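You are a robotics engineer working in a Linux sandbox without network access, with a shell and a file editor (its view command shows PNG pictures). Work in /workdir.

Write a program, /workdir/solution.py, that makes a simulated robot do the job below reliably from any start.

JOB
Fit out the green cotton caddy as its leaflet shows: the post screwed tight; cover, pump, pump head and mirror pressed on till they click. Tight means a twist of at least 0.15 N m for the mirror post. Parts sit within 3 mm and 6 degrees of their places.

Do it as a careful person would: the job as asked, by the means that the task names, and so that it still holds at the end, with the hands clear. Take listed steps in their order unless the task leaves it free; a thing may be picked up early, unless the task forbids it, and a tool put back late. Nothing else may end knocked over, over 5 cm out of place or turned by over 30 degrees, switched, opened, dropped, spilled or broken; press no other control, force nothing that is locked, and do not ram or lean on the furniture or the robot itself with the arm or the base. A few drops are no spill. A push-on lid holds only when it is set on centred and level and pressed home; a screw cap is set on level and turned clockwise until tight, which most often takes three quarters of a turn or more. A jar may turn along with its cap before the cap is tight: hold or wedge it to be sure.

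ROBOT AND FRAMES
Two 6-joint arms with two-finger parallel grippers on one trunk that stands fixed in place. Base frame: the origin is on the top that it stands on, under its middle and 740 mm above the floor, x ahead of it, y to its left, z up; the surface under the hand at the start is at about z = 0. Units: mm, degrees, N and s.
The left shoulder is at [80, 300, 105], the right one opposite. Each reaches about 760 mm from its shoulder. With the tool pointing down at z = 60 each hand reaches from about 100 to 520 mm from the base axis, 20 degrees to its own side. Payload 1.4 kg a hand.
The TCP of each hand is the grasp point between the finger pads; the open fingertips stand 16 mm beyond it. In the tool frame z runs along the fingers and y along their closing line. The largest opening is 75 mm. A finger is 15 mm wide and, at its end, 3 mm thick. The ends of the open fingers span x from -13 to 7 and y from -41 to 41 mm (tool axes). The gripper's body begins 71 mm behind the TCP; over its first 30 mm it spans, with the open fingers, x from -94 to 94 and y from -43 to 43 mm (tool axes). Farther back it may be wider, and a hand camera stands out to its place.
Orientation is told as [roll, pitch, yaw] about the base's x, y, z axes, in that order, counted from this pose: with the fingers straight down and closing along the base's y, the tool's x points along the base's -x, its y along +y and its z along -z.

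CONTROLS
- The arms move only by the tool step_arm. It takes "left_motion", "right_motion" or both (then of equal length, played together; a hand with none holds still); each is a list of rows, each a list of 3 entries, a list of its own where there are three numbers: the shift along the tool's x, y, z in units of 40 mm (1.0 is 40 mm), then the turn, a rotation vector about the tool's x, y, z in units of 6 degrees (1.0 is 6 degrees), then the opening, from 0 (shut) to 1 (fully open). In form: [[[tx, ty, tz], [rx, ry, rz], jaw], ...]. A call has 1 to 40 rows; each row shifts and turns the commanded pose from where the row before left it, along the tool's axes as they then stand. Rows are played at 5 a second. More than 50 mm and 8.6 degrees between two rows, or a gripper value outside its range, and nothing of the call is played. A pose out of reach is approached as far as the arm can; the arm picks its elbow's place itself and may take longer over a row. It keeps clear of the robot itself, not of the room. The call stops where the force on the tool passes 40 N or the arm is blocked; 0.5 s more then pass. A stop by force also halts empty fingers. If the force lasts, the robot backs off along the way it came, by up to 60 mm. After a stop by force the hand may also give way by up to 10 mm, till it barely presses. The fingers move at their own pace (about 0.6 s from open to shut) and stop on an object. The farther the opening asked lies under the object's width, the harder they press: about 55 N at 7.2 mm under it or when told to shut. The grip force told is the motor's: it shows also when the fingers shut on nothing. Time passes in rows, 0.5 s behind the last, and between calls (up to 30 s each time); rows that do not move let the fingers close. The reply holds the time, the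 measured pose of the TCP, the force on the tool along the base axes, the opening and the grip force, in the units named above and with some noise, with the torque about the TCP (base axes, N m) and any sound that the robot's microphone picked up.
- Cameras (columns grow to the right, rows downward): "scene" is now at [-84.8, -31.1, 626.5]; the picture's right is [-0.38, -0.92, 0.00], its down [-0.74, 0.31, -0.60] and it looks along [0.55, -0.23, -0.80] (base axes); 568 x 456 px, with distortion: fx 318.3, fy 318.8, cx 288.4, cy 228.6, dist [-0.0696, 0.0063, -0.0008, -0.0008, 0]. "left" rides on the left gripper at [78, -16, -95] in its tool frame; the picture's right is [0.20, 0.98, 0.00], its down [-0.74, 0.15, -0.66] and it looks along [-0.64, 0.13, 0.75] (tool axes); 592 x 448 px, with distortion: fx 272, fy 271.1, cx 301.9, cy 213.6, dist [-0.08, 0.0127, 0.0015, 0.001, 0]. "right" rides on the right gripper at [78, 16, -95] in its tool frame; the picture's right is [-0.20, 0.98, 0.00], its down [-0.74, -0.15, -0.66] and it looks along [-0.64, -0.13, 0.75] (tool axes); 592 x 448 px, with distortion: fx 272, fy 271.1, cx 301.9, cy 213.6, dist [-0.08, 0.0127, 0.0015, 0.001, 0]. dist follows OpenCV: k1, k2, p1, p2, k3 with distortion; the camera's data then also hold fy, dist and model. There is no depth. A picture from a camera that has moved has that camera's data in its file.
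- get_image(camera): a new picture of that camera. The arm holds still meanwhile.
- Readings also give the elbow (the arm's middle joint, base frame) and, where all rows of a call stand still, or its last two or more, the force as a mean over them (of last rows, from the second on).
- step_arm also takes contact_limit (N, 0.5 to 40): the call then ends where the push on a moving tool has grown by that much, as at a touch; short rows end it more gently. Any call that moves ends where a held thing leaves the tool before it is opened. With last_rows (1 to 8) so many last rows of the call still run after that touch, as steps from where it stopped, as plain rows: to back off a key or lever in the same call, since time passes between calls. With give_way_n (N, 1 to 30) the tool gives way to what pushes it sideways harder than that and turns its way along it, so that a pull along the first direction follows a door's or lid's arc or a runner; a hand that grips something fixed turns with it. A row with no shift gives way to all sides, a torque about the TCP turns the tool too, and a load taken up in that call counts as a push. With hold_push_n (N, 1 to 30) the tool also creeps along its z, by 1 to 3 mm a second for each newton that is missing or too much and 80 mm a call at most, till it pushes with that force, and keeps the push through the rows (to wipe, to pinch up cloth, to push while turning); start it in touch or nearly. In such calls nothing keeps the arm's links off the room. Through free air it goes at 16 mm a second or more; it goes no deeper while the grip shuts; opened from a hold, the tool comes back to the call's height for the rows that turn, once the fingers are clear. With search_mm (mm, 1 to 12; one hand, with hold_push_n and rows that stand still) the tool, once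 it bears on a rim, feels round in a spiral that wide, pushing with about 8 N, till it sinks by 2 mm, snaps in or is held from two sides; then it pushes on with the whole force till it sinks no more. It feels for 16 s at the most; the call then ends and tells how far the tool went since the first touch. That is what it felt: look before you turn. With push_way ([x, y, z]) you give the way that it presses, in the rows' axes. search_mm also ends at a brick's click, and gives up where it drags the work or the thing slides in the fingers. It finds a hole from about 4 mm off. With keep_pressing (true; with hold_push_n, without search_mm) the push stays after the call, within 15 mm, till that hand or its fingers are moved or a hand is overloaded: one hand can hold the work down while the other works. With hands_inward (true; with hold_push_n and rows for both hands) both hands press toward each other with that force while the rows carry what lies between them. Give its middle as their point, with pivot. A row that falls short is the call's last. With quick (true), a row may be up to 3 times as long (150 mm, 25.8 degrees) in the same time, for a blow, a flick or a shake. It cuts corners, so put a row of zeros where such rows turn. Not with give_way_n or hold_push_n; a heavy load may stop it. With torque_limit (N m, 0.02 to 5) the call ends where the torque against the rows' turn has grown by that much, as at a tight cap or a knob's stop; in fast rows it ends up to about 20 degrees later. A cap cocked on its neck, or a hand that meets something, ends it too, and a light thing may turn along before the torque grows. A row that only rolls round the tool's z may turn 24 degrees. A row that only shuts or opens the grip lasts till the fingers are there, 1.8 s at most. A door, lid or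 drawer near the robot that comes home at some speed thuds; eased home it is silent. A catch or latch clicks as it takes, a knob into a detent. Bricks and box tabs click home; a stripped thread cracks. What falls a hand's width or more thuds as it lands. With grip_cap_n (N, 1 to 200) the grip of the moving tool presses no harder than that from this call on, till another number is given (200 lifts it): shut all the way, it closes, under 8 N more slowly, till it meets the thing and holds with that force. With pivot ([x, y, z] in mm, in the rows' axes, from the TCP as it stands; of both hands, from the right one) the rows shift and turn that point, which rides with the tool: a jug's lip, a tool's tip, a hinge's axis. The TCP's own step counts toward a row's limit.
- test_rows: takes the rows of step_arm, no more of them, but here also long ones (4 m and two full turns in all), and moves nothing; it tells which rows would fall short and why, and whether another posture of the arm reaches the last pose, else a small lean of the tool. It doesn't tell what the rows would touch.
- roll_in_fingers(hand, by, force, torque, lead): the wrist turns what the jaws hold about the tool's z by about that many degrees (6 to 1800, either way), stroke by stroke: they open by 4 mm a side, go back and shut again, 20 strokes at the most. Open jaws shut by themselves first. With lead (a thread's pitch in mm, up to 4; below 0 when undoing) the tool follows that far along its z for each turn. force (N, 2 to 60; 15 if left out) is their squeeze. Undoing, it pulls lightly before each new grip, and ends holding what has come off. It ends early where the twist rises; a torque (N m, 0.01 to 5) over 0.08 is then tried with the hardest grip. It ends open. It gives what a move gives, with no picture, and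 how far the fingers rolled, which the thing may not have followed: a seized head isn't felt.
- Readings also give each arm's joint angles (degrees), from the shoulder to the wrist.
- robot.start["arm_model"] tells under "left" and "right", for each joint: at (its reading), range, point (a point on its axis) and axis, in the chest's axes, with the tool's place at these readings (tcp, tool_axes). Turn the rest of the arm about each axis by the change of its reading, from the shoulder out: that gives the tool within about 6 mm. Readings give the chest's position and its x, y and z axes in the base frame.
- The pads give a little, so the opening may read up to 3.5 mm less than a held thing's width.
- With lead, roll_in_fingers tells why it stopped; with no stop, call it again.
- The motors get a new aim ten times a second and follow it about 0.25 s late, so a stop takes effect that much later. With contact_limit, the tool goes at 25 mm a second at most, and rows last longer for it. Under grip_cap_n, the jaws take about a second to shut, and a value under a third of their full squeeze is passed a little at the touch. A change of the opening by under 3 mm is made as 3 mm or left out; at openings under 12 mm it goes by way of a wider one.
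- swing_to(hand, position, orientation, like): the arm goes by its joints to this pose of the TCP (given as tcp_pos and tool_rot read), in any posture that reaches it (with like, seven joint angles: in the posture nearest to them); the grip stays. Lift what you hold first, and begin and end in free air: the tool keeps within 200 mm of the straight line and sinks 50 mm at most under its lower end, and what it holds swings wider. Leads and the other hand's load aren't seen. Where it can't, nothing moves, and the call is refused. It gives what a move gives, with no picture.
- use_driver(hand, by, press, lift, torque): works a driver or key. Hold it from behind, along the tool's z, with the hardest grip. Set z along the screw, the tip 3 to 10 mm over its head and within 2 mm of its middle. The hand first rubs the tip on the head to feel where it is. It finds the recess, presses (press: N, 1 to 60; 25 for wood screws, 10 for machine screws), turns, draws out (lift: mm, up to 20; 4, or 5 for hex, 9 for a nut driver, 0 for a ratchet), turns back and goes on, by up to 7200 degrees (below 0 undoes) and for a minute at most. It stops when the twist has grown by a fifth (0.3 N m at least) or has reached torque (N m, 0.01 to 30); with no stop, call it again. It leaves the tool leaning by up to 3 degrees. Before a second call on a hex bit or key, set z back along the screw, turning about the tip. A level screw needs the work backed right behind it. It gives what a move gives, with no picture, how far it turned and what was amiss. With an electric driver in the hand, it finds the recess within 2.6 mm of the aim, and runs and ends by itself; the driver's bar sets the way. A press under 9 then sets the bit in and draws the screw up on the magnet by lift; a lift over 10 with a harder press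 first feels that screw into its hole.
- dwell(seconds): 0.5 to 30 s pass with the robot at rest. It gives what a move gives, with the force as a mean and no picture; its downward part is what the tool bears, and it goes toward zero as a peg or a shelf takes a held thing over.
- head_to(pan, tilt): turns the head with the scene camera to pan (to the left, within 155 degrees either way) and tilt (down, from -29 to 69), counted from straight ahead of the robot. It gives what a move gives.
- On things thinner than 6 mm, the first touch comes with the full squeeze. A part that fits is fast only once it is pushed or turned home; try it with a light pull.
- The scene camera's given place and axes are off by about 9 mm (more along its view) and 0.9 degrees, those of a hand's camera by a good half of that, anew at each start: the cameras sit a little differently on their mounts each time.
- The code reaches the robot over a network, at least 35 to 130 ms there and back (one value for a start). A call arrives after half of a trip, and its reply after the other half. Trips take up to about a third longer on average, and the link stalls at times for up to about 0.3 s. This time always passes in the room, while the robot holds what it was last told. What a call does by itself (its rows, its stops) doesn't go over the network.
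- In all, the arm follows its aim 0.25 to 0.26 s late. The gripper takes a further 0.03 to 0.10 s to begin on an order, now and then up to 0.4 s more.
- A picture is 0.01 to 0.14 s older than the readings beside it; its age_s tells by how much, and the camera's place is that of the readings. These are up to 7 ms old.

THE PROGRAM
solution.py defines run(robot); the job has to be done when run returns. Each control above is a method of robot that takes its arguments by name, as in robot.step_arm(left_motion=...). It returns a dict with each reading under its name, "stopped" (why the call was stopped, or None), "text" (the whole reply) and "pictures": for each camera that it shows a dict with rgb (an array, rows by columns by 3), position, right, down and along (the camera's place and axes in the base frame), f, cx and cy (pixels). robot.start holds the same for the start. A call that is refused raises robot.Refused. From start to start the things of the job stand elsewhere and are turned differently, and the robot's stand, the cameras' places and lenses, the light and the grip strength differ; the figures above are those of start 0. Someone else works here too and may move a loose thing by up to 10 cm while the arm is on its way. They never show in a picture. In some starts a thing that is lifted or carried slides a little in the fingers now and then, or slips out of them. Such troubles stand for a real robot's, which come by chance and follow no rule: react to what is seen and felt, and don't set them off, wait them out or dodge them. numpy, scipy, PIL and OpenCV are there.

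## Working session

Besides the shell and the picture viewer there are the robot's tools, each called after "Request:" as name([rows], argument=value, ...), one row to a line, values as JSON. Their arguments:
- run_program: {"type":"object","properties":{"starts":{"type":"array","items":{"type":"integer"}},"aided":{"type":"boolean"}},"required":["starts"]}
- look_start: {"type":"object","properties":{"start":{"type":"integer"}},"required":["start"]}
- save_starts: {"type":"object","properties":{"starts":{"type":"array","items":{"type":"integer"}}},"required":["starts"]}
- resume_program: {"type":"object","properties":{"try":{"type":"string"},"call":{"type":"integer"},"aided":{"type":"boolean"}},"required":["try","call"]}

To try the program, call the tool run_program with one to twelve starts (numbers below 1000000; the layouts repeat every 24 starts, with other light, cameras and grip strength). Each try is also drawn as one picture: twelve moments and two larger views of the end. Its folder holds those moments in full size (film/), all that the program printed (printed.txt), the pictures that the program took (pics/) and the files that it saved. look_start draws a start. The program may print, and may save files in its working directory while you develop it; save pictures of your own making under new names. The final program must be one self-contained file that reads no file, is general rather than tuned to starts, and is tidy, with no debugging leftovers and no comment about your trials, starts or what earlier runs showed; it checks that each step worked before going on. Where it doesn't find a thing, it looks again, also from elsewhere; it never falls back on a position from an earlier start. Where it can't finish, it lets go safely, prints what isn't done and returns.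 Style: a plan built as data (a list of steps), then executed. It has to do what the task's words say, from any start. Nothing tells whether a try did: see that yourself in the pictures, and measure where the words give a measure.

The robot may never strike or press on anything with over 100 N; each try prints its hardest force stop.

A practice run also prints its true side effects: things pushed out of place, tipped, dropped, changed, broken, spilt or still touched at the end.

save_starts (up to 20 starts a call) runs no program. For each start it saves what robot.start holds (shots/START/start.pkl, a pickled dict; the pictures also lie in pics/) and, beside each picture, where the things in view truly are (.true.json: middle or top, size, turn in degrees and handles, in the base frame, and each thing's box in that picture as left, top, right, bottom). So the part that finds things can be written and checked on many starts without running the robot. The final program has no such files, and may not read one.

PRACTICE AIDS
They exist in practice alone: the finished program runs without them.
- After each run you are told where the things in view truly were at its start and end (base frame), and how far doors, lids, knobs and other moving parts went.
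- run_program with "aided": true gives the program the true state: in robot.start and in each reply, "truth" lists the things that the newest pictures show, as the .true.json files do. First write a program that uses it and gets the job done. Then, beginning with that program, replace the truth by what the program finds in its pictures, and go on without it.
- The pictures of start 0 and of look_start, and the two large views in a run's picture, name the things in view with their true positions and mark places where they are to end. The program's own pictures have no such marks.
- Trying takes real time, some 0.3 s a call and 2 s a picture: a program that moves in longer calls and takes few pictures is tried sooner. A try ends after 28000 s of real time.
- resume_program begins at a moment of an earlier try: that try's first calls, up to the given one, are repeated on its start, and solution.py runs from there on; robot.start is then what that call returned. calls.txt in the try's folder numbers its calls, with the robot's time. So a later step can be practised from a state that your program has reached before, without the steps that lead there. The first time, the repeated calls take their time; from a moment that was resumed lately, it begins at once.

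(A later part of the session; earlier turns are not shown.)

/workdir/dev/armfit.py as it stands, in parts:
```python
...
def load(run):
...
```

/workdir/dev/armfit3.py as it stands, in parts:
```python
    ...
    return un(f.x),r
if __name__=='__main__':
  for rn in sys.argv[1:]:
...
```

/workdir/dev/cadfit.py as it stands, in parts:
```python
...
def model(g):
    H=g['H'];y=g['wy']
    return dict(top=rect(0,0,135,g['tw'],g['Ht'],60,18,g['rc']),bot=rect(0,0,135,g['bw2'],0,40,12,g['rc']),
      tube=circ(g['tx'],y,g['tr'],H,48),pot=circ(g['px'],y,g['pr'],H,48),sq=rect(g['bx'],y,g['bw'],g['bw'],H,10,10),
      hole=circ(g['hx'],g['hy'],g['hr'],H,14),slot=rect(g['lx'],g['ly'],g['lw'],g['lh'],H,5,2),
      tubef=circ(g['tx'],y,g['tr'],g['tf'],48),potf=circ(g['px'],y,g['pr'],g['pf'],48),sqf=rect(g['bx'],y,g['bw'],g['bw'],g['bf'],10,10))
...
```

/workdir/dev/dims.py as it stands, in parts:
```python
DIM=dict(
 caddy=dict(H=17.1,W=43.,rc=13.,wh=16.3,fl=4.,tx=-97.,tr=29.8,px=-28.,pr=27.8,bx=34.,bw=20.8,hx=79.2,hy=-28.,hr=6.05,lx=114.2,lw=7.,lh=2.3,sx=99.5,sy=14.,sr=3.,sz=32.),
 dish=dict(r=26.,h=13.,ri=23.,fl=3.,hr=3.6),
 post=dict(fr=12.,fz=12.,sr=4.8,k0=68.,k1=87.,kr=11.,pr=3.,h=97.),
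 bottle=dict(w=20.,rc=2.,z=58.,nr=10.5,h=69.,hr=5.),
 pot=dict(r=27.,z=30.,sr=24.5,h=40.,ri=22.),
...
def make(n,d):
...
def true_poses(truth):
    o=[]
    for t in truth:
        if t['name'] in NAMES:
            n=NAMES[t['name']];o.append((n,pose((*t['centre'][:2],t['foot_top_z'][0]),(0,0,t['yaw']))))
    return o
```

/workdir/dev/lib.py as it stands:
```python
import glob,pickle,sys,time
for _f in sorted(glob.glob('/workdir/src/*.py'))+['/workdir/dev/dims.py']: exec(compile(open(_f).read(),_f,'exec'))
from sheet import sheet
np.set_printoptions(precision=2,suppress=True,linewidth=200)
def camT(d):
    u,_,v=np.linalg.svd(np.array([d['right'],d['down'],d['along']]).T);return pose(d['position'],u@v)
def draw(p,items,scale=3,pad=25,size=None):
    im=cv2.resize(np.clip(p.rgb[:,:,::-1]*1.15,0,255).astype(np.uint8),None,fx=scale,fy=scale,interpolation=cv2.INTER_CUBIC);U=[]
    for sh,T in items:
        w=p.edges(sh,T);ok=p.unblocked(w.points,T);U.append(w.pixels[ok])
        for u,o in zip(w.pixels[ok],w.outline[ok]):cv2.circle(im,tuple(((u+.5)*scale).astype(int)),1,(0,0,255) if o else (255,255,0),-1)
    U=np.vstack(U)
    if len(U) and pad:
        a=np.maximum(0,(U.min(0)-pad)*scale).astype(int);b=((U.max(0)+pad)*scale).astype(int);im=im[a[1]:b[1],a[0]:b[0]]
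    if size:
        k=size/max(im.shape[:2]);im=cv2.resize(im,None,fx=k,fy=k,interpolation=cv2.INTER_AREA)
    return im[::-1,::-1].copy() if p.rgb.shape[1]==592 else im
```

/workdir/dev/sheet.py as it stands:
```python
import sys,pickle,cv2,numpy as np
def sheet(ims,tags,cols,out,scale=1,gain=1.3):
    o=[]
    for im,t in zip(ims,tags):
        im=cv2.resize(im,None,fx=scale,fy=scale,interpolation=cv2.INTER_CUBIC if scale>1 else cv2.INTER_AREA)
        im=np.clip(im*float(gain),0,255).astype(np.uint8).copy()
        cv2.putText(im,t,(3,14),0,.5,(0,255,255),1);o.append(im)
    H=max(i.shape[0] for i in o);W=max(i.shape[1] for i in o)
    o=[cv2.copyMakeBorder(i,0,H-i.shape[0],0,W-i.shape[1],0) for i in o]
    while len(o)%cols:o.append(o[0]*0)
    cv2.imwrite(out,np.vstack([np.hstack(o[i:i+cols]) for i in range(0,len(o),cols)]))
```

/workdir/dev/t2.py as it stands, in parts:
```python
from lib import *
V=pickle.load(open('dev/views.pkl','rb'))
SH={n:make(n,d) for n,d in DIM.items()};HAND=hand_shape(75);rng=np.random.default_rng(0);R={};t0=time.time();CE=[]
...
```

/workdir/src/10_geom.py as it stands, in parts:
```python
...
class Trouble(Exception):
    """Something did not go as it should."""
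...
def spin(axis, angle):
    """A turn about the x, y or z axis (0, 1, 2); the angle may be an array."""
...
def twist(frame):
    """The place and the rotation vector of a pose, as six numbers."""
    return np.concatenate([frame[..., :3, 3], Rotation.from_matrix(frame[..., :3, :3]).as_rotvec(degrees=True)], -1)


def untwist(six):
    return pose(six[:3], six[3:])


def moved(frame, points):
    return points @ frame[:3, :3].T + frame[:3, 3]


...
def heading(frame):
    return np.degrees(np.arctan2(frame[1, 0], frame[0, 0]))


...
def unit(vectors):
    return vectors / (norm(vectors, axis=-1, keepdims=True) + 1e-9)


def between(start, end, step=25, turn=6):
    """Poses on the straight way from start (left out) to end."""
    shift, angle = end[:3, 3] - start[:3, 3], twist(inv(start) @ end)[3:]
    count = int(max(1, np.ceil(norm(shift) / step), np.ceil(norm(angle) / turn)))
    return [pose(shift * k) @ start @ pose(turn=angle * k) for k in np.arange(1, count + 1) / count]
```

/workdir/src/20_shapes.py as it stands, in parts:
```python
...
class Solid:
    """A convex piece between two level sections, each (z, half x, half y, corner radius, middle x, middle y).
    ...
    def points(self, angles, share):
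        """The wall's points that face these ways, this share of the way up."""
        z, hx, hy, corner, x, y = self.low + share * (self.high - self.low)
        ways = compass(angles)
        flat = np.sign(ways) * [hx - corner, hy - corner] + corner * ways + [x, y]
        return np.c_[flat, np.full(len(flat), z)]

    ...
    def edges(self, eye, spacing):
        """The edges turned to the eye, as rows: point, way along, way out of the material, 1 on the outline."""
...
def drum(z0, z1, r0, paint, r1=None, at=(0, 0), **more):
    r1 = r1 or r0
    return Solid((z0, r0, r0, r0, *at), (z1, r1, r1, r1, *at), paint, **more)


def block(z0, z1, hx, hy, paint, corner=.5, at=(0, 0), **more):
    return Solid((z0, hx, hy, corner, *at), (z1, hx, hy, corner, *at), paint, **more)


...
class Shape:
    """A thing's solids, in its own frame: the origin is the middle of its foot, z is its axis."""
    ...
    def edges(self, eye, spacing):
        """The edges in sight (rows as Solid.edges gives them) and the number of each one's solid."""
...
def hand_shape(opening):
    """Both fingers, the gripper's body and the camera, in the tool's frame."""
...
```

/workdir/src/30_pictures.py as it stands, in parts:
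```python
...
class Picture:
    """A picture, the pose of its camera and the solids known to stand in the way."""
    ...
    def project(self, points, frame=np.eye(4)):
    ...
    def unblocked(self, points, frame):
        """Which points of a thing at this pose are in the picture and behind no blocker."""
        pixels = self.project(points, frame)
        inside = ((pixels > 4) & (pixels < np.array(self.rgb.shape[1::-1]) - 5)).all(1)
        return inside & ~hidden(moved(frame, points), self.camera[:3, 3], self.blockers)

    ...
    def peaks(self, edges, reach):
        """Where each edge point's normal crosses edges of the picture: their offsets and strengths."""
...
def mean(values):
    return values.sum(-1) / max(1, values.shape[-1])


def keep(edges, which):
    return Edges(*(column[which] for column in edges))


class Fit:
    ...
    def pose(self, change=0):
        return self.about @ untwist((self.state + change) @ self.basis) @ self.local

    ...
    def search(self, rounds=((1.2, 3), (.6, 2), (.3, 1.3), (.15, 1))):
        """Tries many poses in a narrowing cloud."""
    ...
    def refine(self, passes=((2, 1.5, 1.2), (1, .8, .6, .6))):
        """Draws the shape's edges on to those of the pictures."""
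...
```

```bash
cd /workdir && cat > dev/ba.py <<'E'
# joint adjustment of shape dimensions, part poses and cameras
from lib import *
import scipy.sparse as sp, scipy.sparse.linalg as sla
KNOWN=dict(caddy=dict(W=43,sz=32),dish=dict(r=26,h=13),post=dict(fr=12,h=97),bottle=dict(w=20,h=69),pot=dict(r=27,h=40),tube=dict(r=29,h=78),pads=dict(r=25,h=30),bundle=dict(h=72,br=20.5),pump=dict(cr=14.5,h=69),cover=dict(r=27,h=54),head=dict(r=17,h=21),lid=dict(r=29,h=28),spatula=dict(pw=9,h=88),brush=dict(rm=11.5,h=107),mirror=dict(r=32,c=48,sr=7))
def adjust(views,objs,dim,rounds=4,sdim=2.,sknown=.5):
    """views: dict(p=Picture,sd=camera sd,items=[obj keys],block=planes); objs: key->dict(n,T,sd,floor)"""
    keys=[(n,k) for n in dim for k in dim[n]];d0={k:dim[k[0]][k[1]] for k in keys};col={k:i for i,k in enumerate(keys)};N=len(keys)
    for o in objs.values():o['c']=N;N+=6;o.setdefault('x',np.zeros(6))
    for v in views:v['c']=N;N+=6;v.setdefault('x',np.zeros(6))
    for rnd in range(rounds):
        SH={n:make(n,d) for n,d in dim.items()};SP={(n,k):make(n,{**dim[n],k:dim[n][k]+1e-4}) for n,k in keys}
        H=np.zeros((N,N));b=np.zeros(N);stat={}
        for v in views:
            p=Picture(v['data'],v['T']@untwist(v['x']),v.get('gain'));v['gain']=p.gain
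            for key in v['items']:
                o=objs[key];n=o['n'];T=o['T']@untwist(o['x'])
                p.blockers=np.vstack([v['block']]+[SH[objs[k]['n']].opaque@inv(objs[k]['T']) for k in v['others'] if k!=key])
                e=p.edges(SH[n],T,4);ok=p.unblocked(e.points,T)&(moved(T,e.points)[:,2]>o['floor'])
                if ok.sum()<15:continue
                cols=[];J=[]
                for k in dim[n]:
                    e2=p.edges(SP[n,k],T,4)
                    if len(e2.pixels)!=len(e.pixels):break
                    J.append(((e2.pixels-e.pixels)*e.normals).sum(1)[ok]/1e-4);cols.append(col[n,k])
                else:
                    e=keep(e,ok)
                    for i,d in enumerate(np.eye(6)*1e-3):
                        J.append(((p.project(e.points,T@untwist(d))-e.pixels)*e.normals).sum(1)/1e-3);cols.append(o['c']+i)
                        J.append(((p.project(e.points,p.camera@inv(untwist(d))@inv(p.camera)@T)-e.pixels)*e.normals).sum(1)/1e-3);cols.append(v['c']+i)
                    J=np.array(J);pl,st=p.peaks(e,5);sg=[2.5,1.8,1.3,1,.8,.7,.7,.7][rnd+v.get('skip',0)]
                    pull=st*np.exp(-.5*(pl/sg)**2);tot=pull.sum(0)+.15;w=pull.sum(0)/tot;r=(pull*pl).sum(0)/tot
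                    H[np.ix_(cols,cols)]+=(J*w)@J.T;b[cols]+=J@r;stat.setdefault(n,[]).append((st*np.exp(-.5*(pl/.9)**2)).max(0).mean())
        for k in keys:
            kn=KNOWN.get(k[0],{}).get(k[1]);s=sknown if kn else sdim;H[col[k],col[k]]+=4/s**2;b[col[k]]+=4/s**2*((kn or d0[k])-dim[k[0]][k[1]])
        for o in list(objs.values())+views:
            i=o['c']+np.arange(6);w=1/np.maximum(o['sd'],1e-3)**2;H[i,i]+=w;b[i]-=w*o['x']
        d=np.linalg.solve(H,b)*(1.3 if rnd<rounds-1 else 1)
        for k in keys:dim[k[0]][k[1]]+=d[col[k]]
        for o in list(objs.values())+views:o['x']=o['x']+d[o['c']:o['c']+6]
        print(rnd,{n:round(float(np.mean(s)),2) for n,s in stat.items()},flush=True)
    for n in dim:print(' %s=dict(%s),'%(n,','.join('%s=%.1f'%kv for kv in dim[n].items())))
if __name__=='__main__':
    V=pickle.load(open('dev/views.pkl','rb'));SH={n:make(n,d) for n,d in DIM.items()};HAND=hand_shape(75);objs={};views=[]
    for v in V[:265:3]+V[265:]:
        try:p=Picture(v['pic'],v['T'])
        except Trouble: continue
        tp=true_poses(v['truth']);tool=v['T']@inv(v['M']);it=[];ot=[];p.blockers=HAND.planes@inv(tool)
        for i,(n,T) in enumerate(tp):
            rack=T[2,3]>1;sq=n in('bottle','mirror','spatula','caddy')
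            objs.setdefault((v['start'],i),dict(n=n,T=T,sd=np.array([.3,.3,.3*rack,rack,rack,.3*sq]),floor=46 if rack else -1));ot.append((v['start'],i))
            e=p.edges(SH[n],T)
            if norm(p.eye(T))<(450 if n=='caddy' else 350) and p.unblocked(e.points,T).mean()>.4:it.append((v['start'],i))
        views.append(dict(data=v['pic'],T=v['T'],sd=np.array([2,2,2,.6,.6,.6]),items=it,others=ot,block=p.blockers))
    adjust(views,objs,DIM,7)
    print(np.mean([twist(v['T']@untwist(v['x']))[:3]-v['T'][:3,3] for v in views],0))
    pickle.dump((DIM,views,objs),open('dev/ba.pkl','wb'))
E
time python dev/ba.py
```

```text
0 {'caddy': 0.71, 'dish': 0.48, 'post': 0.35, 'cover': 0.38, 'head': 0.38, 'pot': 0.41, 'tube': 0.38, 'pads': 0.37, 'pump': 0.37, 'lid': 0.34, 'spatula': 0.23, 'mirror': 0.26, 'brush': 0.27, 'bottle': 0.34, 'bundle': 0.36}
1 {'caddy': 0.74, 'dish': 0.46, 'post': 0.54, 'cover': 0.48, 'head': 0.48, 'pot': 0.47, 'tube': 0.44, 'pads': 0.71, 'pump': 0.54, 'lid': 0.53, 'spatula': 0.5, 'mirror': 0.38, 'brush': 0.6, 'bottle': 0.44, 'bundle': 0.42}
2 {'caddy': 0.75, 'dish': 0.42, 'post': 0.6, 'cover': 0.53, 'head': 0.56, 'pot': 0.48, 'tube': 0.48, 'pads': 0.84, 'pump': 0.64, 'lid': 0.62, 'spatula': 0.56, 'mirror': 0.37, 'brush': 0.69, 'bottle': 0.54, 'bundle': 0.45}
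3 {'caddy': 0.76, 'dish': 0.45, 'post': 0.66, 'cover': 0.59, 'head': 0.62, 'pot': 0.51, 'tube': 0.5, 'pads': 0.86, 'pump': 0.69, 'lid': 0.7, 'spatula': 0.64, 'mirror': 0.39, 'brush': 0.71, 'bottle': 0.58, 'bundle': 0.5}
4 {'caddy': 0.76, 'dish': 0.5, 'post': 0.68, 'cover': 0.61, 'head': 0.63, 'pot': 0.55, 'tube': 0.52, 'pads': 0.86, 'pump': 0.73, 'lid': 0.6, 'spatula': 0.67, 'mirror': 0.41, 'brush': 0.72, 'bottle': 0.6, 'bundle': 0.54}
5 {'caddy': 0.76, 'dish': 0.55, 'post': 0.69, 'cover': 0.63, 'head': 0.64, 'pot': 0.6, 'tube': 0.54, 'pads': 0.86, 'pump': 0.74, 'lid': 0.6, 'spatula': 0.67, 'mirror': 0.43, 'brush': 0.72, 'bottle': 0.62, 'bundle': 0.56}
6 {'caddy': 0.76, 'dish': 0.58, 'post': 0.7, 'cover': 0.64, 'head': 0.64, 'pot': 0.64, 'tube': 0.55, 'pads': 0.86, 'pump': 0.75, 'lid': 0.6, 'spatula': 0.67, 'mirror': 0.43, 'brush': 0.72, 'bottle': 0.64, 'bundle': 0.56}
 caddy=dict(H=17.1,W=42.9,rc=12.9,wh=16.3,fl=4.2,tx=-97.1,tr=29.8,px=-28.1,pr=27.8,bx=33.9,bw=20.9,hx=78.9,hy=-28.3,hr=6.2,lx=113.9,lw=7.0,lh=2.4,sx=98.9,sy=13.0,sr=2.2,sz=30.2),
 dish=dict(r=24.6,h=11.2,ri=24.4,fl=0.8,hr=3.6),
 post=dict(fr=11.9,fz=12.2,sr=4.8,k0=69.3,k1=87.1,kr=10.7,pr=2.8,h=95.6),
 bottle=dict(w=19.1,rc=0.9,z=56.2,nr=10.4,h=68.0,hr=5.6),
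 pot=dict(r=26.8,z=29.3,sr=24.3,h=38.5,ri=21.3),
 tube=dict(r=28.7,h=77.4,ri=27.0,fl=3.0),
 pads=dict(r=25.0,h=28.2),
 bundle=dict(r=18.1,br=20.1,b0=19.1,b1=52.0,h=71.4),
 pump=dict(tr=2.0,c0=40.0,c1=54.4,cr=14.5,nr=6.2,n1=60.2,sr=3.8,h=68.4),
 cover=dict(r=26.7,h=52.6),
 head=dict(nr=9.0,z=12.4,r=16.8,h=20.4),
 lid=dict(pr=23.1,z0=11.6,z1=11.7,r=28.8,kr=8.7,h=26.6),
 spatula=dict(w=6.2,t=2.0,z0=59.9,z1=68.3,z2=81.4,pw=8.9,tw=4.9,h=87.7),
 brush=dict(r=5.8,f0=61.9,f1=77.2,fr=6.5,r1=6.8,zm=95.7,rm=11.7,z2=101.4,r2=10.7,r3=3.9,h=106.9),
 mirror=dict(sr=6.8,z=17.0,c=48.1,r=30.8,t=4.9,g=29.0),
[ 0.19 -0.23  1.02]
real	4m15.182s
user	5m22.175s
sys	0m0.615s
```

```bash
cd /workdir && df -h . | tail -1 && du -sh runs && cat > src/25_things.py <<'E'
def spatula_shape():
    cuts = [(z, half, 2, .5, 0, 0) for z, half in ((0, 6.2), (60, 6.2), (68.3, 8.9), (81.4, 8.9), (87.7, 4.9))]
    return Shape(*[Solid(a, b, 'orange', rims=(a is cuts[0], b is cuts[-1])) for a, b in zip(cuts, cuts[1:])])


SMOOTH = (False, False)
DISC = pose((0, 0, 48)) @ spin(0, 90)
SHAPES = {
    'caddy': Shape(block(0, 17.1, 135, 42.9, 'green', 13),
                   drum(4.2, 17.1, 29.8, 'green', at=(-97, 0), bore=True),
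                   drum(4.2, 17.1, 27.8, 'green', at=(-28, 0), bore=True),
                   block(4.2, 17.1, 20.9, 20.9, 'green', at=(34, 0), bore=True),
                   drum(4.2, 17.1, 6.2, 'green', at=(79, -28.2), bore=True, rims=(False, True)),
                   block(4.2, 17.1, 7, 2.4, 'green', at=(114, -28.2), bore=True, rims=(False, True)),
                   drum(17.1, 31, 2.5, 'brass', at=(99, 13))),
    'rack': Shape(block(0, 43.5, 105, 22.5, 'wood', 1)),
    'dish': Shape(drum(0, 12.3, 25.7, 'pink'), drum(2.5, 12.3, 23, 'pink', bore=True)),
    'post': Shape(drum(0, 12.2, 11.9, 'brass'), drum(12.2, 69.3, 4.8, 'brass'), drum(69.3, 87, 10.7, 'brass'),
                  drum(87, 96, 2.8, 'brass')),
    'bottle': Shape(block(0, 57, 19.6, 19.6, 'amber', 1.5), drum(57, 68.3, 10.4, 'amber'),
                    drum(57, 68.3, 5.6, 'amber', bore=True, rims=(False, True))),
    'pot': Shape(drum(0, 29.5, 26.8, 'wood'), drum(29.5, 39, 24.3, 'wood'), drum(3, 39, 21.4, 'wood', bore=True)),
    'tube': Shape(drum(0, 77.5, 28.8, 'clear')),
    'pads': Shape(drum(0, 29, 25, 'cotton')),
    'bundle': Shape(drum(0, 19, 18.5, 'cotton', rims=(True, False)), drum(19, 52.5, 20.2, 'blue'),
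                    drum(52.5, 71.5, 18.5, 'cotton', rims=(False, True))),
    'pump': Shape(drum(0, 40, 2, 'white'), drum(40, 54.2, 14.5, 'white'), drum(54.2, 60.2, 6.2, 'white'),
                  drum(60.2, 68.5, 3.8, 'white')),
    'cover': Shape(drum(0, 53.3, 26.8, 'clear')),
    'head': Shape(drum(0, 12.4, 9, 'black'), drum(12.4, 20.6, 16.8, 'black')),
    'lid': Shape(drum(0, 7, 25, 'wood'), drum(7, 12.5, 28.8, 'wood'), drum(12.5, 27.2, 8.7, 'wood')),
    'spatula': spatula_shape(),
    'brush': Shape(drum(0, 62, 5.6, 'purple'), drum(62, 77, 6.5, 'brass'),
                   drum(77, 95.7, 6.8, 'tan', 11.6, rims=SMOOTH), drum(95.7, 101.4, 11.6, 'tan', 10.7, rims=SMOOTH),
                   drum(101.4, 107, 10.7, 'tan', 3.9, rims=SMOOTH)),
    'mirror': Shape(drum(0, 17, 6.8, 'black', rims=(True, False)), drum(-4.7, 4.7, 31.6, 'black', frame=DISC),
                    drum(-5.2, 5.2, 28.7, 'glass', frame=DISC)),
    'cup': Shape(drum(0, 50, 22, 'teal')),
}


E
cat > src/40_arms.py <<'E'
# ---------------------------------------------------------------- arms

DOWN = spin(1, 180)
FRICTION = np.array([.3, .65, -.5, .33, .42, .33])     # the dead band of each joint, signed as it is shaken
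SAG = np.array([0, .04, 0, .3, .9, .2])                # degrees per N m that the encoders miss
SETTLE = (3.6, -3.1, 2.7, -2.3, 1.9, -1.6, 1.4, -1.2, 1, -.8, .5, 0)
GENTLE = (2, -1.8, 1.6, -1.4, 1.2, -1, .8, -.5, 0)
# The usual size and spread of an arm's errors: joint zeros, its foot's pose and its camera's pose.
USUAL_ERRORS = np.r_[0, 0, 0, 1.5, 0, 0, 0, 0, -4, .15, -.8, 0, np.zeros(6)]
ERROR_SPREAD = np.r_[1, .5, .5, 2.5, 2, 2.5, 15, 15, 2.5, .25, .35, 1, 4, 4, 6, .35, .35, .35]


def tool_pose(place, yaw, tilt=0):
    """The tool pointing down, then tilted away from its camera and turned by yaw."""
    return pose(place) @ spin(2, yaw) @ spin(1, -tilt) @ DOWN


def camera_pose(data):
    left, _, right = np.linalg.svd(np.array([data['right'], data['down'], data['along']]).T)
    return pose(data['position'], left @ right)


class Arm:
    """One arm. Poses are true ones, as far as it is calibrated, unless they are called nominal."""

    def __init__(self, robot, side):
        self.robot, self.side, self.reply, self.opening = robot, side, robot.start, 75
        model, self.used = robot.start['arm_model'][side], [0, 1, 3, 4, 5, 6]
        points, axes, self.limits, at = (np.array(model[key])[self.used] for key in ('point', 'axis', 'range', 'at'))
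        centre = points[5] + axes[5] * ((points[4] - points[5]) @ axes[5])
        links = np.diff(np.vstack([points[1:4], centre]), axis=0)
        self.foot = pose(np.r_[points[0, :2], points[1, 2]] + robot.start['chest position'])
        self.lengths = np.r_[norm(points[1, :2] - points[0, :2]), norm(links, axis=1)]
        self.bend = np.degrees(np.arccos(unit(links[0]) @ unit(links[1]))) - at[2]
        self.flange = pose(np.array(model['tool_axes']) @ (model['tcp'] - centre))
        self.aim, self.aim_known = self.chain(self.joints())[-1], False
        self.mounts = [twist(inv(self.aim) @ camera_pose(robot.start['pictures'][side]))]
        self.mount = self.camera_in_hand = untwist(self.mounts[0])
        self.errors, self.gain = USUAL_ERRORS.copy(), None

    # ---- kinematics

    def chain(self, joints):
        """The nominal frames of the shoulder, the elbow, the two bends of the wrist and the tool."""
        q, (out, upper, fore, drop) = np.moveaxis(joints, -1, 0), self.lengths
        shoulder = self.foot @ spin(2, q[0]) @ pose((out, 0, 0)) @ spin(1, q[1])
        elbow = shoulder @ pose((0, 0, upper)) @ spin(1, q[2] + self.bend)
        wrist = elbow @ pose((0, 0, fore)) @ spin(1, q[3] - self.bend)
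        side = wrist @ pose((0, 0, drop)) @ spin(0, q[4] - 90)
        return shoulder, elbow, wrist, side, side @ spin(2, q[5]) @ self.flange

    def solve(self, nominal):
        """The joint angles for a nominal pose of the tool; not numbers where it is out of reach."""
        (out, upper, fore, drop), centre = self.lengths, inv(self.foot) @ nominal @ inv(self.flange)
        swing = np.degrees(np.arctan2(centre[..., 1, 3], centre[..., 0, 3]))
        m = spin(2, -swing) @ centre
        pitch = np.arctan2(m[..., 0, 2], m[..., 2, 2]) % (2 * np.pi)
        x, z = m[..., 0, 3] - out - drop * np.sin(pitch), m[..., 2, 3] - drop * np.cos(pitch)
        cosine = (x * x + z * z - upper ** 2 - fore ** 2) / (2 * upper * fore)
        elbow = np.arccos(np.where(abs(cosine) < .98, cosine, np.nan))
        shoulder = np.arctan2(x, z) - np.arctan2(fore * np.sin(elbow), upper + fore * np.cos(elbow))
        angles = [np.radians(swing), shoulder, elbow, pitch - shoulder - elbow,
                  np.arccos(m[..., 1, 2]), np.arctan2(m[..., 1, 0], m[..., 1, 1])]
        return np.degrees(np.stack(angles, -1)) + [0, 0, -self.bend, self.bend, 0, 0]

    def torques(self, joints, point, force):
        """The joint torques (N m) of a force on the hand at this point."""
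        shoulder, elbow, wrist, side, tool = self.chain(joints)
        hinges = ((self.foot, 2), (shoulder, 1), (elbow, 1), (wrist, 1), (side, 0), (side, 2))
        return np.stack([(np.cross(point - frame[..., :3, 3], force) * frame[..., :3, axis]).sum(-1)
                         for frame, axis in hinges], -1) / 1000

    def sag(self, joints):
        frames = self.chain(joints)
        at = [frame[..., :3, 3] for frame in frames[:4]] + [(frames[4] @ [-40, 0, -85, 1])[..., :3]]
        masses = (((at[0] + at[1]) / 2, 1.4), ((at[1] + at[2]) / 2, 1), ((at[2] + at[3]) / 2, .45), (at[3], .4),
                  (at[4], .7))
        return SAG * sum(self.torques(joints, point, [0, 0, -9.81 * mass]) * (np.arange(6) <= link + 1)
                         for link, (point, mass) in enumerate(masses))

    def foot_error(self, errors):
        return self.foot @ untwist(errors[6:12]) @ inv(self.foot)

    def camera_at(self, joints, errors=None):
        errors = self.errors if errors is None else errors
        nominal = self.chain(joints + errors[:6] + self.sag(joints))[-1]
        return self.foot_error(errors) @ nominal @ self.mount @ untwist(errors[12:])

    def tool_at(self, joints):
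        return self.camera_at(joints) @ inv(self.camera_in_hand)

    def joints_for(self, tool):
        camera = inv(self.foot_error(self.errors)) @ tool @ self.camera_in_hand
        joints = self.solve(camera @ inv(self.mount @ untwist(self.errors[12:]))) - self.errors[:6]
        return joints - self.sag(joints)

    def margin(self, joints):
        """How many degrees the joints are from their limits; below zero where the pose cannot be had."""
        room = np.minimum(joints - self.limits[:, 0], self.limits[:, 1] - joints).min(-1)
        folded = (joints[..., 2] - 132) / 2
        return np.nan_to_num(np.minimum(room, -folded), nan=-99)

    def calibrate(self, sights, caddy):
        """Fits the arm's errors to sights of the caddy (joints, its pose in the camera); gives each one's misfit."""
        joints, seen = (np.array(column) for column in zip(*sights))

        def misfits(scaled):
            cameras = self.camera_at(joints, USUAL_ERRORS + scaled * ERROR_SPREAD)
            return twist(inv(caddy) @ cameras @ seen) * [1, 1, 1, 2, 3, 3]

        def residuals(scaled):
            off = misfits(scaled) / .5
            return np.r_[(off / (1 + (off ** 2).mean(1, keepdims=True) / 9) ** .25).ravel(), scaled]

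        best = least_squares(residuals, (self.errors - USUAL_ERRORS) / ERROR_SPREAD, max_nfev=15).x
        self.errors = USUAL_ERRORS + best * ERROR_SPREAD
        self.camera_in_hand = self.mount @ untwist(self.errors[12:])
        return norm(misfits(best), axis=1)

    # ---- readings

    def reading(self, name):
        return np.array(self.reply[self.side + '_' + name])

    def joints(self):
        turn = Rotation.from_euler('xyz', self.reading('tool_rot'), degrees=True).as_matrix()
        return (self.solve(pose(self.reading('tcp_pos'), turn) @ DOWN) + self.reading('joint angles')[self.used]) / 2

    def tool(self):
        return self.tool_at(self.joints())

    def look(self):
        """A picture of the hand's camera, with the joint angles and the tool's pose that go with it."""
        data = self.robot.get_image(camera=self.side)['pictures'][self.side]
        joints = self.solve(camera_pose(data) @ inv(self.mount))
        picture = Picture(data, self.camera_at(joints))
        picture.joints, picture.tool = joints, self.tool_at(joints)
        picture.blockers = hand_shape(float(self.reading('width'))).planes @ inv(picture.tool)
        return picture

    # ---- motion

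    def rows(self, path):
        """The rows that lead the aim through these joint angles, and where it then is."""
        rows, aim = [], self.aim
        for goal in self.chain(np.array(path))[-1]:
            for step in between(aim, goal, 48, 8.4):
                shift = twist(inv(aim) @ step)
                rows.append([list(shift[:3] / 40), list(shift[3:] / 6), self.opening / 75])
                aim = step
        return rows, aim

    def send(self, rows, **options):
        self.reply = self.robot.step_arm(**{self.side + '_motion': rows}, **options)
        return self.reply

    def play(self, path, **options):
        """Plays a path of joint angles; tells whether it was played to its end."""
        if not np.isfinite(path).all():
            raise Trouble('a pose is out of reach')
        rows, self.aim = self.rows(path)
        for first in range(0, len(rows), 40):
            if self.send(rows[first:first + 40], **options)['stopped']:
                self.lose_aim()
                return False
        return True

    def lose_aim(self):
        self.aim, self.aim_known = self.chain(self.joints())[-1], False

    def line(self, goal, step=20):
        """The joint angles on the straight way from the aim to a pose of the tool."""
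        return self.joints_for(np.array(between(self.tool_at(self.solve(self.aim)), goal, step)))

    def settle(self, goal, shakes=SETTLE, within=.7):
        """Comes to rest at a pose in free air, with a dying shake that works off the joints' friction."""
        joints = self.joints_for(goal)
        for _ in range(3):
            whole = self.play(np.vstack([self.line(goal), joints + np.outer(shakes, FRICTION)]))
            off = twist(inv(goal) @ self.tool())
            if whole and norm(off[:3]) < within and norm(off[3:]) < .5:
                self.aim_known = True
                return
            share = .5 if self.aim_known and norm(off[:3]) < 2 else 1
            self.aim, self.aim_known = self.chain(joints + share * (self.joints() - joints))[-1], whole
        if norm(off[:3]) > 3:
            raise Trouble('the %s arm does not get to its pose' % self.side)

    def grip(self, opening, force=200):
        """Moves the fingers and gives the width at which they stop."""
        self.opening = min(75, opening)
        self.send([[[0, 0, 0], [0, 0, 0], self.opening / 75]] * 3, grip_cap_n=force)
        return float(self.reading('width'))


E
cat > dev/t1.py <<'E'
from lib import *
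class R: pass
ALL=pickle.load(open('dev/cal.pkl','rb'));import armfit3
for rn,h,k,S,M,W in ALL:
    r=R();r.start=pickle.load(open(rn+'/log.pkl','rb'))['start'];A=Arm(r,h)
    q=A.joints();e0=abs(q-A.reading('joint angles')[A.used]).max()
    sights=[];pics=[]
    for s in S:
        if s['tag']!='cal':continue
        j=A.solve(camera_pose(s['pic'])@inv(A.mount))
        try:p=Picture(s['pic'],s['true'])
        except Trouble:continue
        p.blockers=hand_shape(75).planes@s['M'] if 0 else hand_shape(75).planes@A.mount@inv(p.camera)
        m=Fit([p],SHAPES['caddy'],W,[3,3,3,1,1,1],p.camera).refine();sights.append((j,inv(p.camera)@m.pose));pics.append(p)
    t=time.time();mis=A.calibrate(sights[:9],W);dt=time.time()-t
    J,X=map(np.array,zip(*sights[9:]));E=twist(inv(W)@A.camera_at(J)@X)
    d=dict(pics[0].data);d['rgb']=np.mean([p.data['rgb'] for p in pics[:9]],0);p=Picture(d,np.eye(4),pics[0].gain)
    m=Fit([p],hand_shape(75),inv(A.camera_in_hand),[2,2,3,.1,.1,.1],floor=-999).search().refine()
    print(rn[-6:],h,round(e0,2),'%.1fs'%dt,np.median(mis).round(2),mis.max().round(2),'test',np.sqrt((E**2).mean(0)),'fing',inv(m.pose)[:3,3]-A.camera_in_hand[:3,3],round(m.edges,2),'z',A.errors[8].round(1))
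    T=A.tool_at(J[0]);assert abs(A.joints_for(T)-J[0]).max()<.05
cv2.imwrite('v/a.png',draw(p,[(hand_shape(75),m.pose)]))
E
python dev/t1.py
```

```text
/dev/vda        252G  2.6G   79G   4% /
602M	runs
start0 right 0.07 0.4s 0.56 1.09 test [0.41 0.36 0.64 0.22 0.15 0.1 ] fing [-0.86  0.22  2.05] 0.55 z -1.5
start0 left 0.59 0.4s 0.53 1.0 test [0.64 0.43 0.35 0.18 0.13 0.06] fing [0.17 3.93 2.62] 0.53 z -3.1
start3 right 0.04 0.4s 0.78 1.08 test [0.53 0.53 0.39 0.39 0.23 0.12] fing [-0.32 -0.37  4.2 ] 0.5 z -5.2
start3 left 0.57 0.5s 0.77 1.25 test [0.6  0.6  0.65 0.23 0.18 0.08] fing [-0.38  5.4   1.8 ] 0.51 z -2.6
start7 right 0.06 0.3s 0.72 1.21 test [0.63 0.54 0.39 0.25 0.14 0.1 ] fing [-0.73 -0.45  3.88] 0.53 z -3.6
start7 left 0.52 0.4s 0.73 3.0 test [0.4  0.36 0.35 0.34 0.15 0.1 ] fing [-0.06  4.68  3.81] 0.52 z -0.9
start9 right 0.04 0.6s 0.79 1.34 test [0.56 0.33 0.35 0.27 0.14 0.13] fing [0.28 0.17 3.3 ] 0.53 z -1.4
start9 left 0.52 0.6s 0.9 1.97 test [0.57 0.41 0.48 0.14 0.1  0.1 ] fing [-1.35  4.21  3.9 ] 0.49 z 1.2
start2 right 0.05 0.6s 0.66 1.47 test [0.89 0.73 0.42 0.32 0.16 0.23] fing [ 0.04 -0.87  4.33] 0.53 z -5.2
start2 left 0.6 0.6s 0.69 1.15 test [1.06 1.29 0.47 0.19 0.1  0.23] fing [-0.11  5.06  2.94] 0.48 z -2.9
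```

```bash
cd /workdir && python -c "
import pickle
s=pickle.load(open('shots/0/start.pkl','rb'));print(s['arm_model']['left'])"
```

```text
{'at': [0.48, 24.91, 0.0, 74.17, 81.34, 89.73, 0.58], 'range': [[-148.0, 173.0], [-88.0, 118.0], [0.0, 0.0], [2.0, 175.0], [-88.0, 88.0], [2.0, 178.0], [-118.0, 118.0]], 'point': [[60.0, 300.0, -40.9], [80.0, 299.8, 0.0], [80.0, 299.8, 0.0], [191.2, 298.9, 239.5], [442.6, 296.7, 260.1], [481.5, 296.4, 185.8], [441.8, 296.6, 150.8]], 'axis': [[0.0, 0.0, -1.0], [0.0085, 1.0, 0.0], [0.0, 0.0, 0.0], [0.0085, 1.0, 0.0], [0.0085, 1.0, 0.0], [0.9999, -0.0085, -0.0074], [0.0074, 0.0047, 1.0]], 'slides': [False, False, False, False, False, False, False], 'tcp': [396.8, 295.9, 20.1], 'tool_axes': [[-1.0, -0.0017, 0.0074], [-0.0017, 1.0, -0.0047], [-0.0074, -0.0047, -1.0]]}
```

```bash
cd /workdir && python - <<'E'
s=open('src/40_arms.py').read()
s=s.replace("""        self.aim, self.aim_known = self.chain(self.joints())[-1], False
        self.mounts""","""        self.signs = np.where([1, 0, 0, 0, 1, 1], np.sign(axes[0, 2]), 1)
        self.aim, self.aim_known = self.chain(self.joints())[-1], False
        self.mounts""")
s=s.replace("""        return (self.solve(pose(self.reading('tcp_pos'), turn) @ DOWN) + self.reading('joint angles')[self.used]) / 2
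""","""        middle = np.array([0, 0, 0, 0, 90, 0])
        angles = middle + self.signs * (self.reading('joint angles')[self.used] - middle)
        return (self.solve(pose(self.reading('tcp_pos'), turn) @ DOWN) + angles) / 2
""")
open('src/40_arms.py','w').write(s)
E
python dev/t1.py | grep left; cat > dev/t3.py <<'E'
from lib import *
import json
for i in range(20):
    tr=json.load(open(f'shots/{i}/pics/000_scene.true.json'))['things'];d=dict(true_poses(tr))
    if not all(k in d for k in('pump','mirror','brush','spatula')):print(i,'missing');continue
    a,b=d['pump'][:2,3],d['mirror'][:2,3];F=pose((*a,0),(0,0,np.degrees(np.arctan2(*(b-a)[::-1]))))
    print(i,a,round(heading(F)),*[twist(inv(F)@d[k])[[0,1,5]].round(0) for k in('brush','spatula','mirror')])
V=pickle.load(open('dev/views.pkl','rb'));ims=[]
for v in [V[265+k] for k in(2,3,5,7)]:
    p=Picture(v['pic'],v['T']);d=dict(true_poses(v['truth']));a,b=d['pump'][:2,3],d['mirror'][:2,3];F=pose((*a,0),(0,0,np.degrees(np.arctan2(*(b-a)[::-1]))))
    best=max(((Fit([p],Shape(block(0,43.5,L,W,'wood',1)),F@pose((78,0,0)),[6,3,0,0,0,1]).search().refine(),L,W) for L in(96,98,100,102,104,106) for W in(21,22,23,24,25)),key=lambda m:m[0].edges)
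    print(twist(inv(F)@best[0].pose),best[0][1:],best[1:])
E
python dev/t3.py
```

```text
start0 left 1.19 0.6s 0.48 1.08 test [0.66 0.42 0.36 0.18 0.12 0.06] fing [-0.16 -0.04  2.66] 0.53 z -3.1
start3 left 1.17 0.5s 0.76 1.35 test [0.57 0.61 0.6  0.24 0.18 0.09] fing [-0.53  0.9   1.61] 0.52 z -2.8
start7 left 1.02 0.6s 0.74 3.03 test [0.38 0.37 0.36 0.33 0.14 0.1 ] fing [0.02 0.44 3.84] 0.53 z -0.8
start9 left 1.02 0.3s 0.88 1.95 test [0.57 0.39 0.44 0.15 0.09 0.1 ] fing [-1.25  0.19  3.95] 0.5 z 1.1
start2 left 1.2 0.3s 0.67 1.19 test [1.01 1.29 0.41 0.19 0.1  0.23] fing [-0.25  0.78  2.84] 0.49 z -3.0
0 [ 264. -392.] -15 [ 51.  -0. -90.] [101.  -0.   0.] [158.   0. -90.]
1 missing
2 [ 235. -336.] -9 [ 50.  -0. -90.] [100.  -0.   0.] [157.   0. -90.]
3 [ 241. -343.] 7 [ 50.  -0. -90.] [101.  -0.   0.] [157.  -0. -90.]
4 [ 279. -308.] -17 [ 50.   0. -91.] [101.   0.  -1.] [157.   0. -91.]
5 missing
6 [ 270. -336.] -5 [ 50.   0. -90.] [100.  -0.   0.] [157.   0. -90.]
7 [ 330. -288.] -18 [ 50.   0. -90.] [100.  -1.  -0.] [157.   0. -90.]
8 [ 324. -346.] 20 [ 50.   0. -90.] [100.   0.   0.] [156.   0. -90.]
9 missing
10 [ 315. -300.] -13 [ 50.   1. -91.] [100.  -0.  -1.] [157.  -0. -91.]
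11 [ 274. -309.] -19 [ 50.  -0. -90.] [100.   0.   0.] [157.   0. -90.]
12 [ 284. -335.] 1 [ 50.  -0. -89.] [100.  -3.   1.] [157.   0. -89.]
13 [ 335. -300.] -3 [ 46.   0. -67.] [100.   0.  -0.] [157.   0. -90.]
14 [ 227. -346.] 15 [ 50.  -0. -90.] [99. -0. -0.] [156.  -0. -90.]
15 missing
16 [ 258. -341.] 7 [ 50.  -0. -90.] [101.  -0.   0.] [157.  -0. -90.]
17 [ 318. -341.] 20 [ 50.  -0. -90.] [100.   0.  -0.] [158.   0. -90.]
18 [ 284. -315.] 11 [ 51.   0. -90.] [102.   1.   4.] [158.   0. -90.]
19 [ 290. -362.] 20 [ 50.   0. -90.] [97.  1.  0.] [157.   0. -90.]
[75.09 -0.43  0.    0.    0.    1.  ] (np.float64(0.5207672339878144), np.float64(0.5268343983520104), 146) (106, 24)
[77.18  6.83  0.    0.    0.    0.6 ] (np.float64(0.531844044836025), np.float64(0.9485864988688765), 288) (104, 22)
[76.59  6.5   0.    0.    0.    0.62] (np.float64(0.5208329527371044), np.float64(0.9578833312823855), 279) (104, 22)
[75.39  5.78  0.    0.    0.    0.56] (np.float64(0.5674932700793831), np.float64(0.9437362277034292), 255) (104, 22)
```

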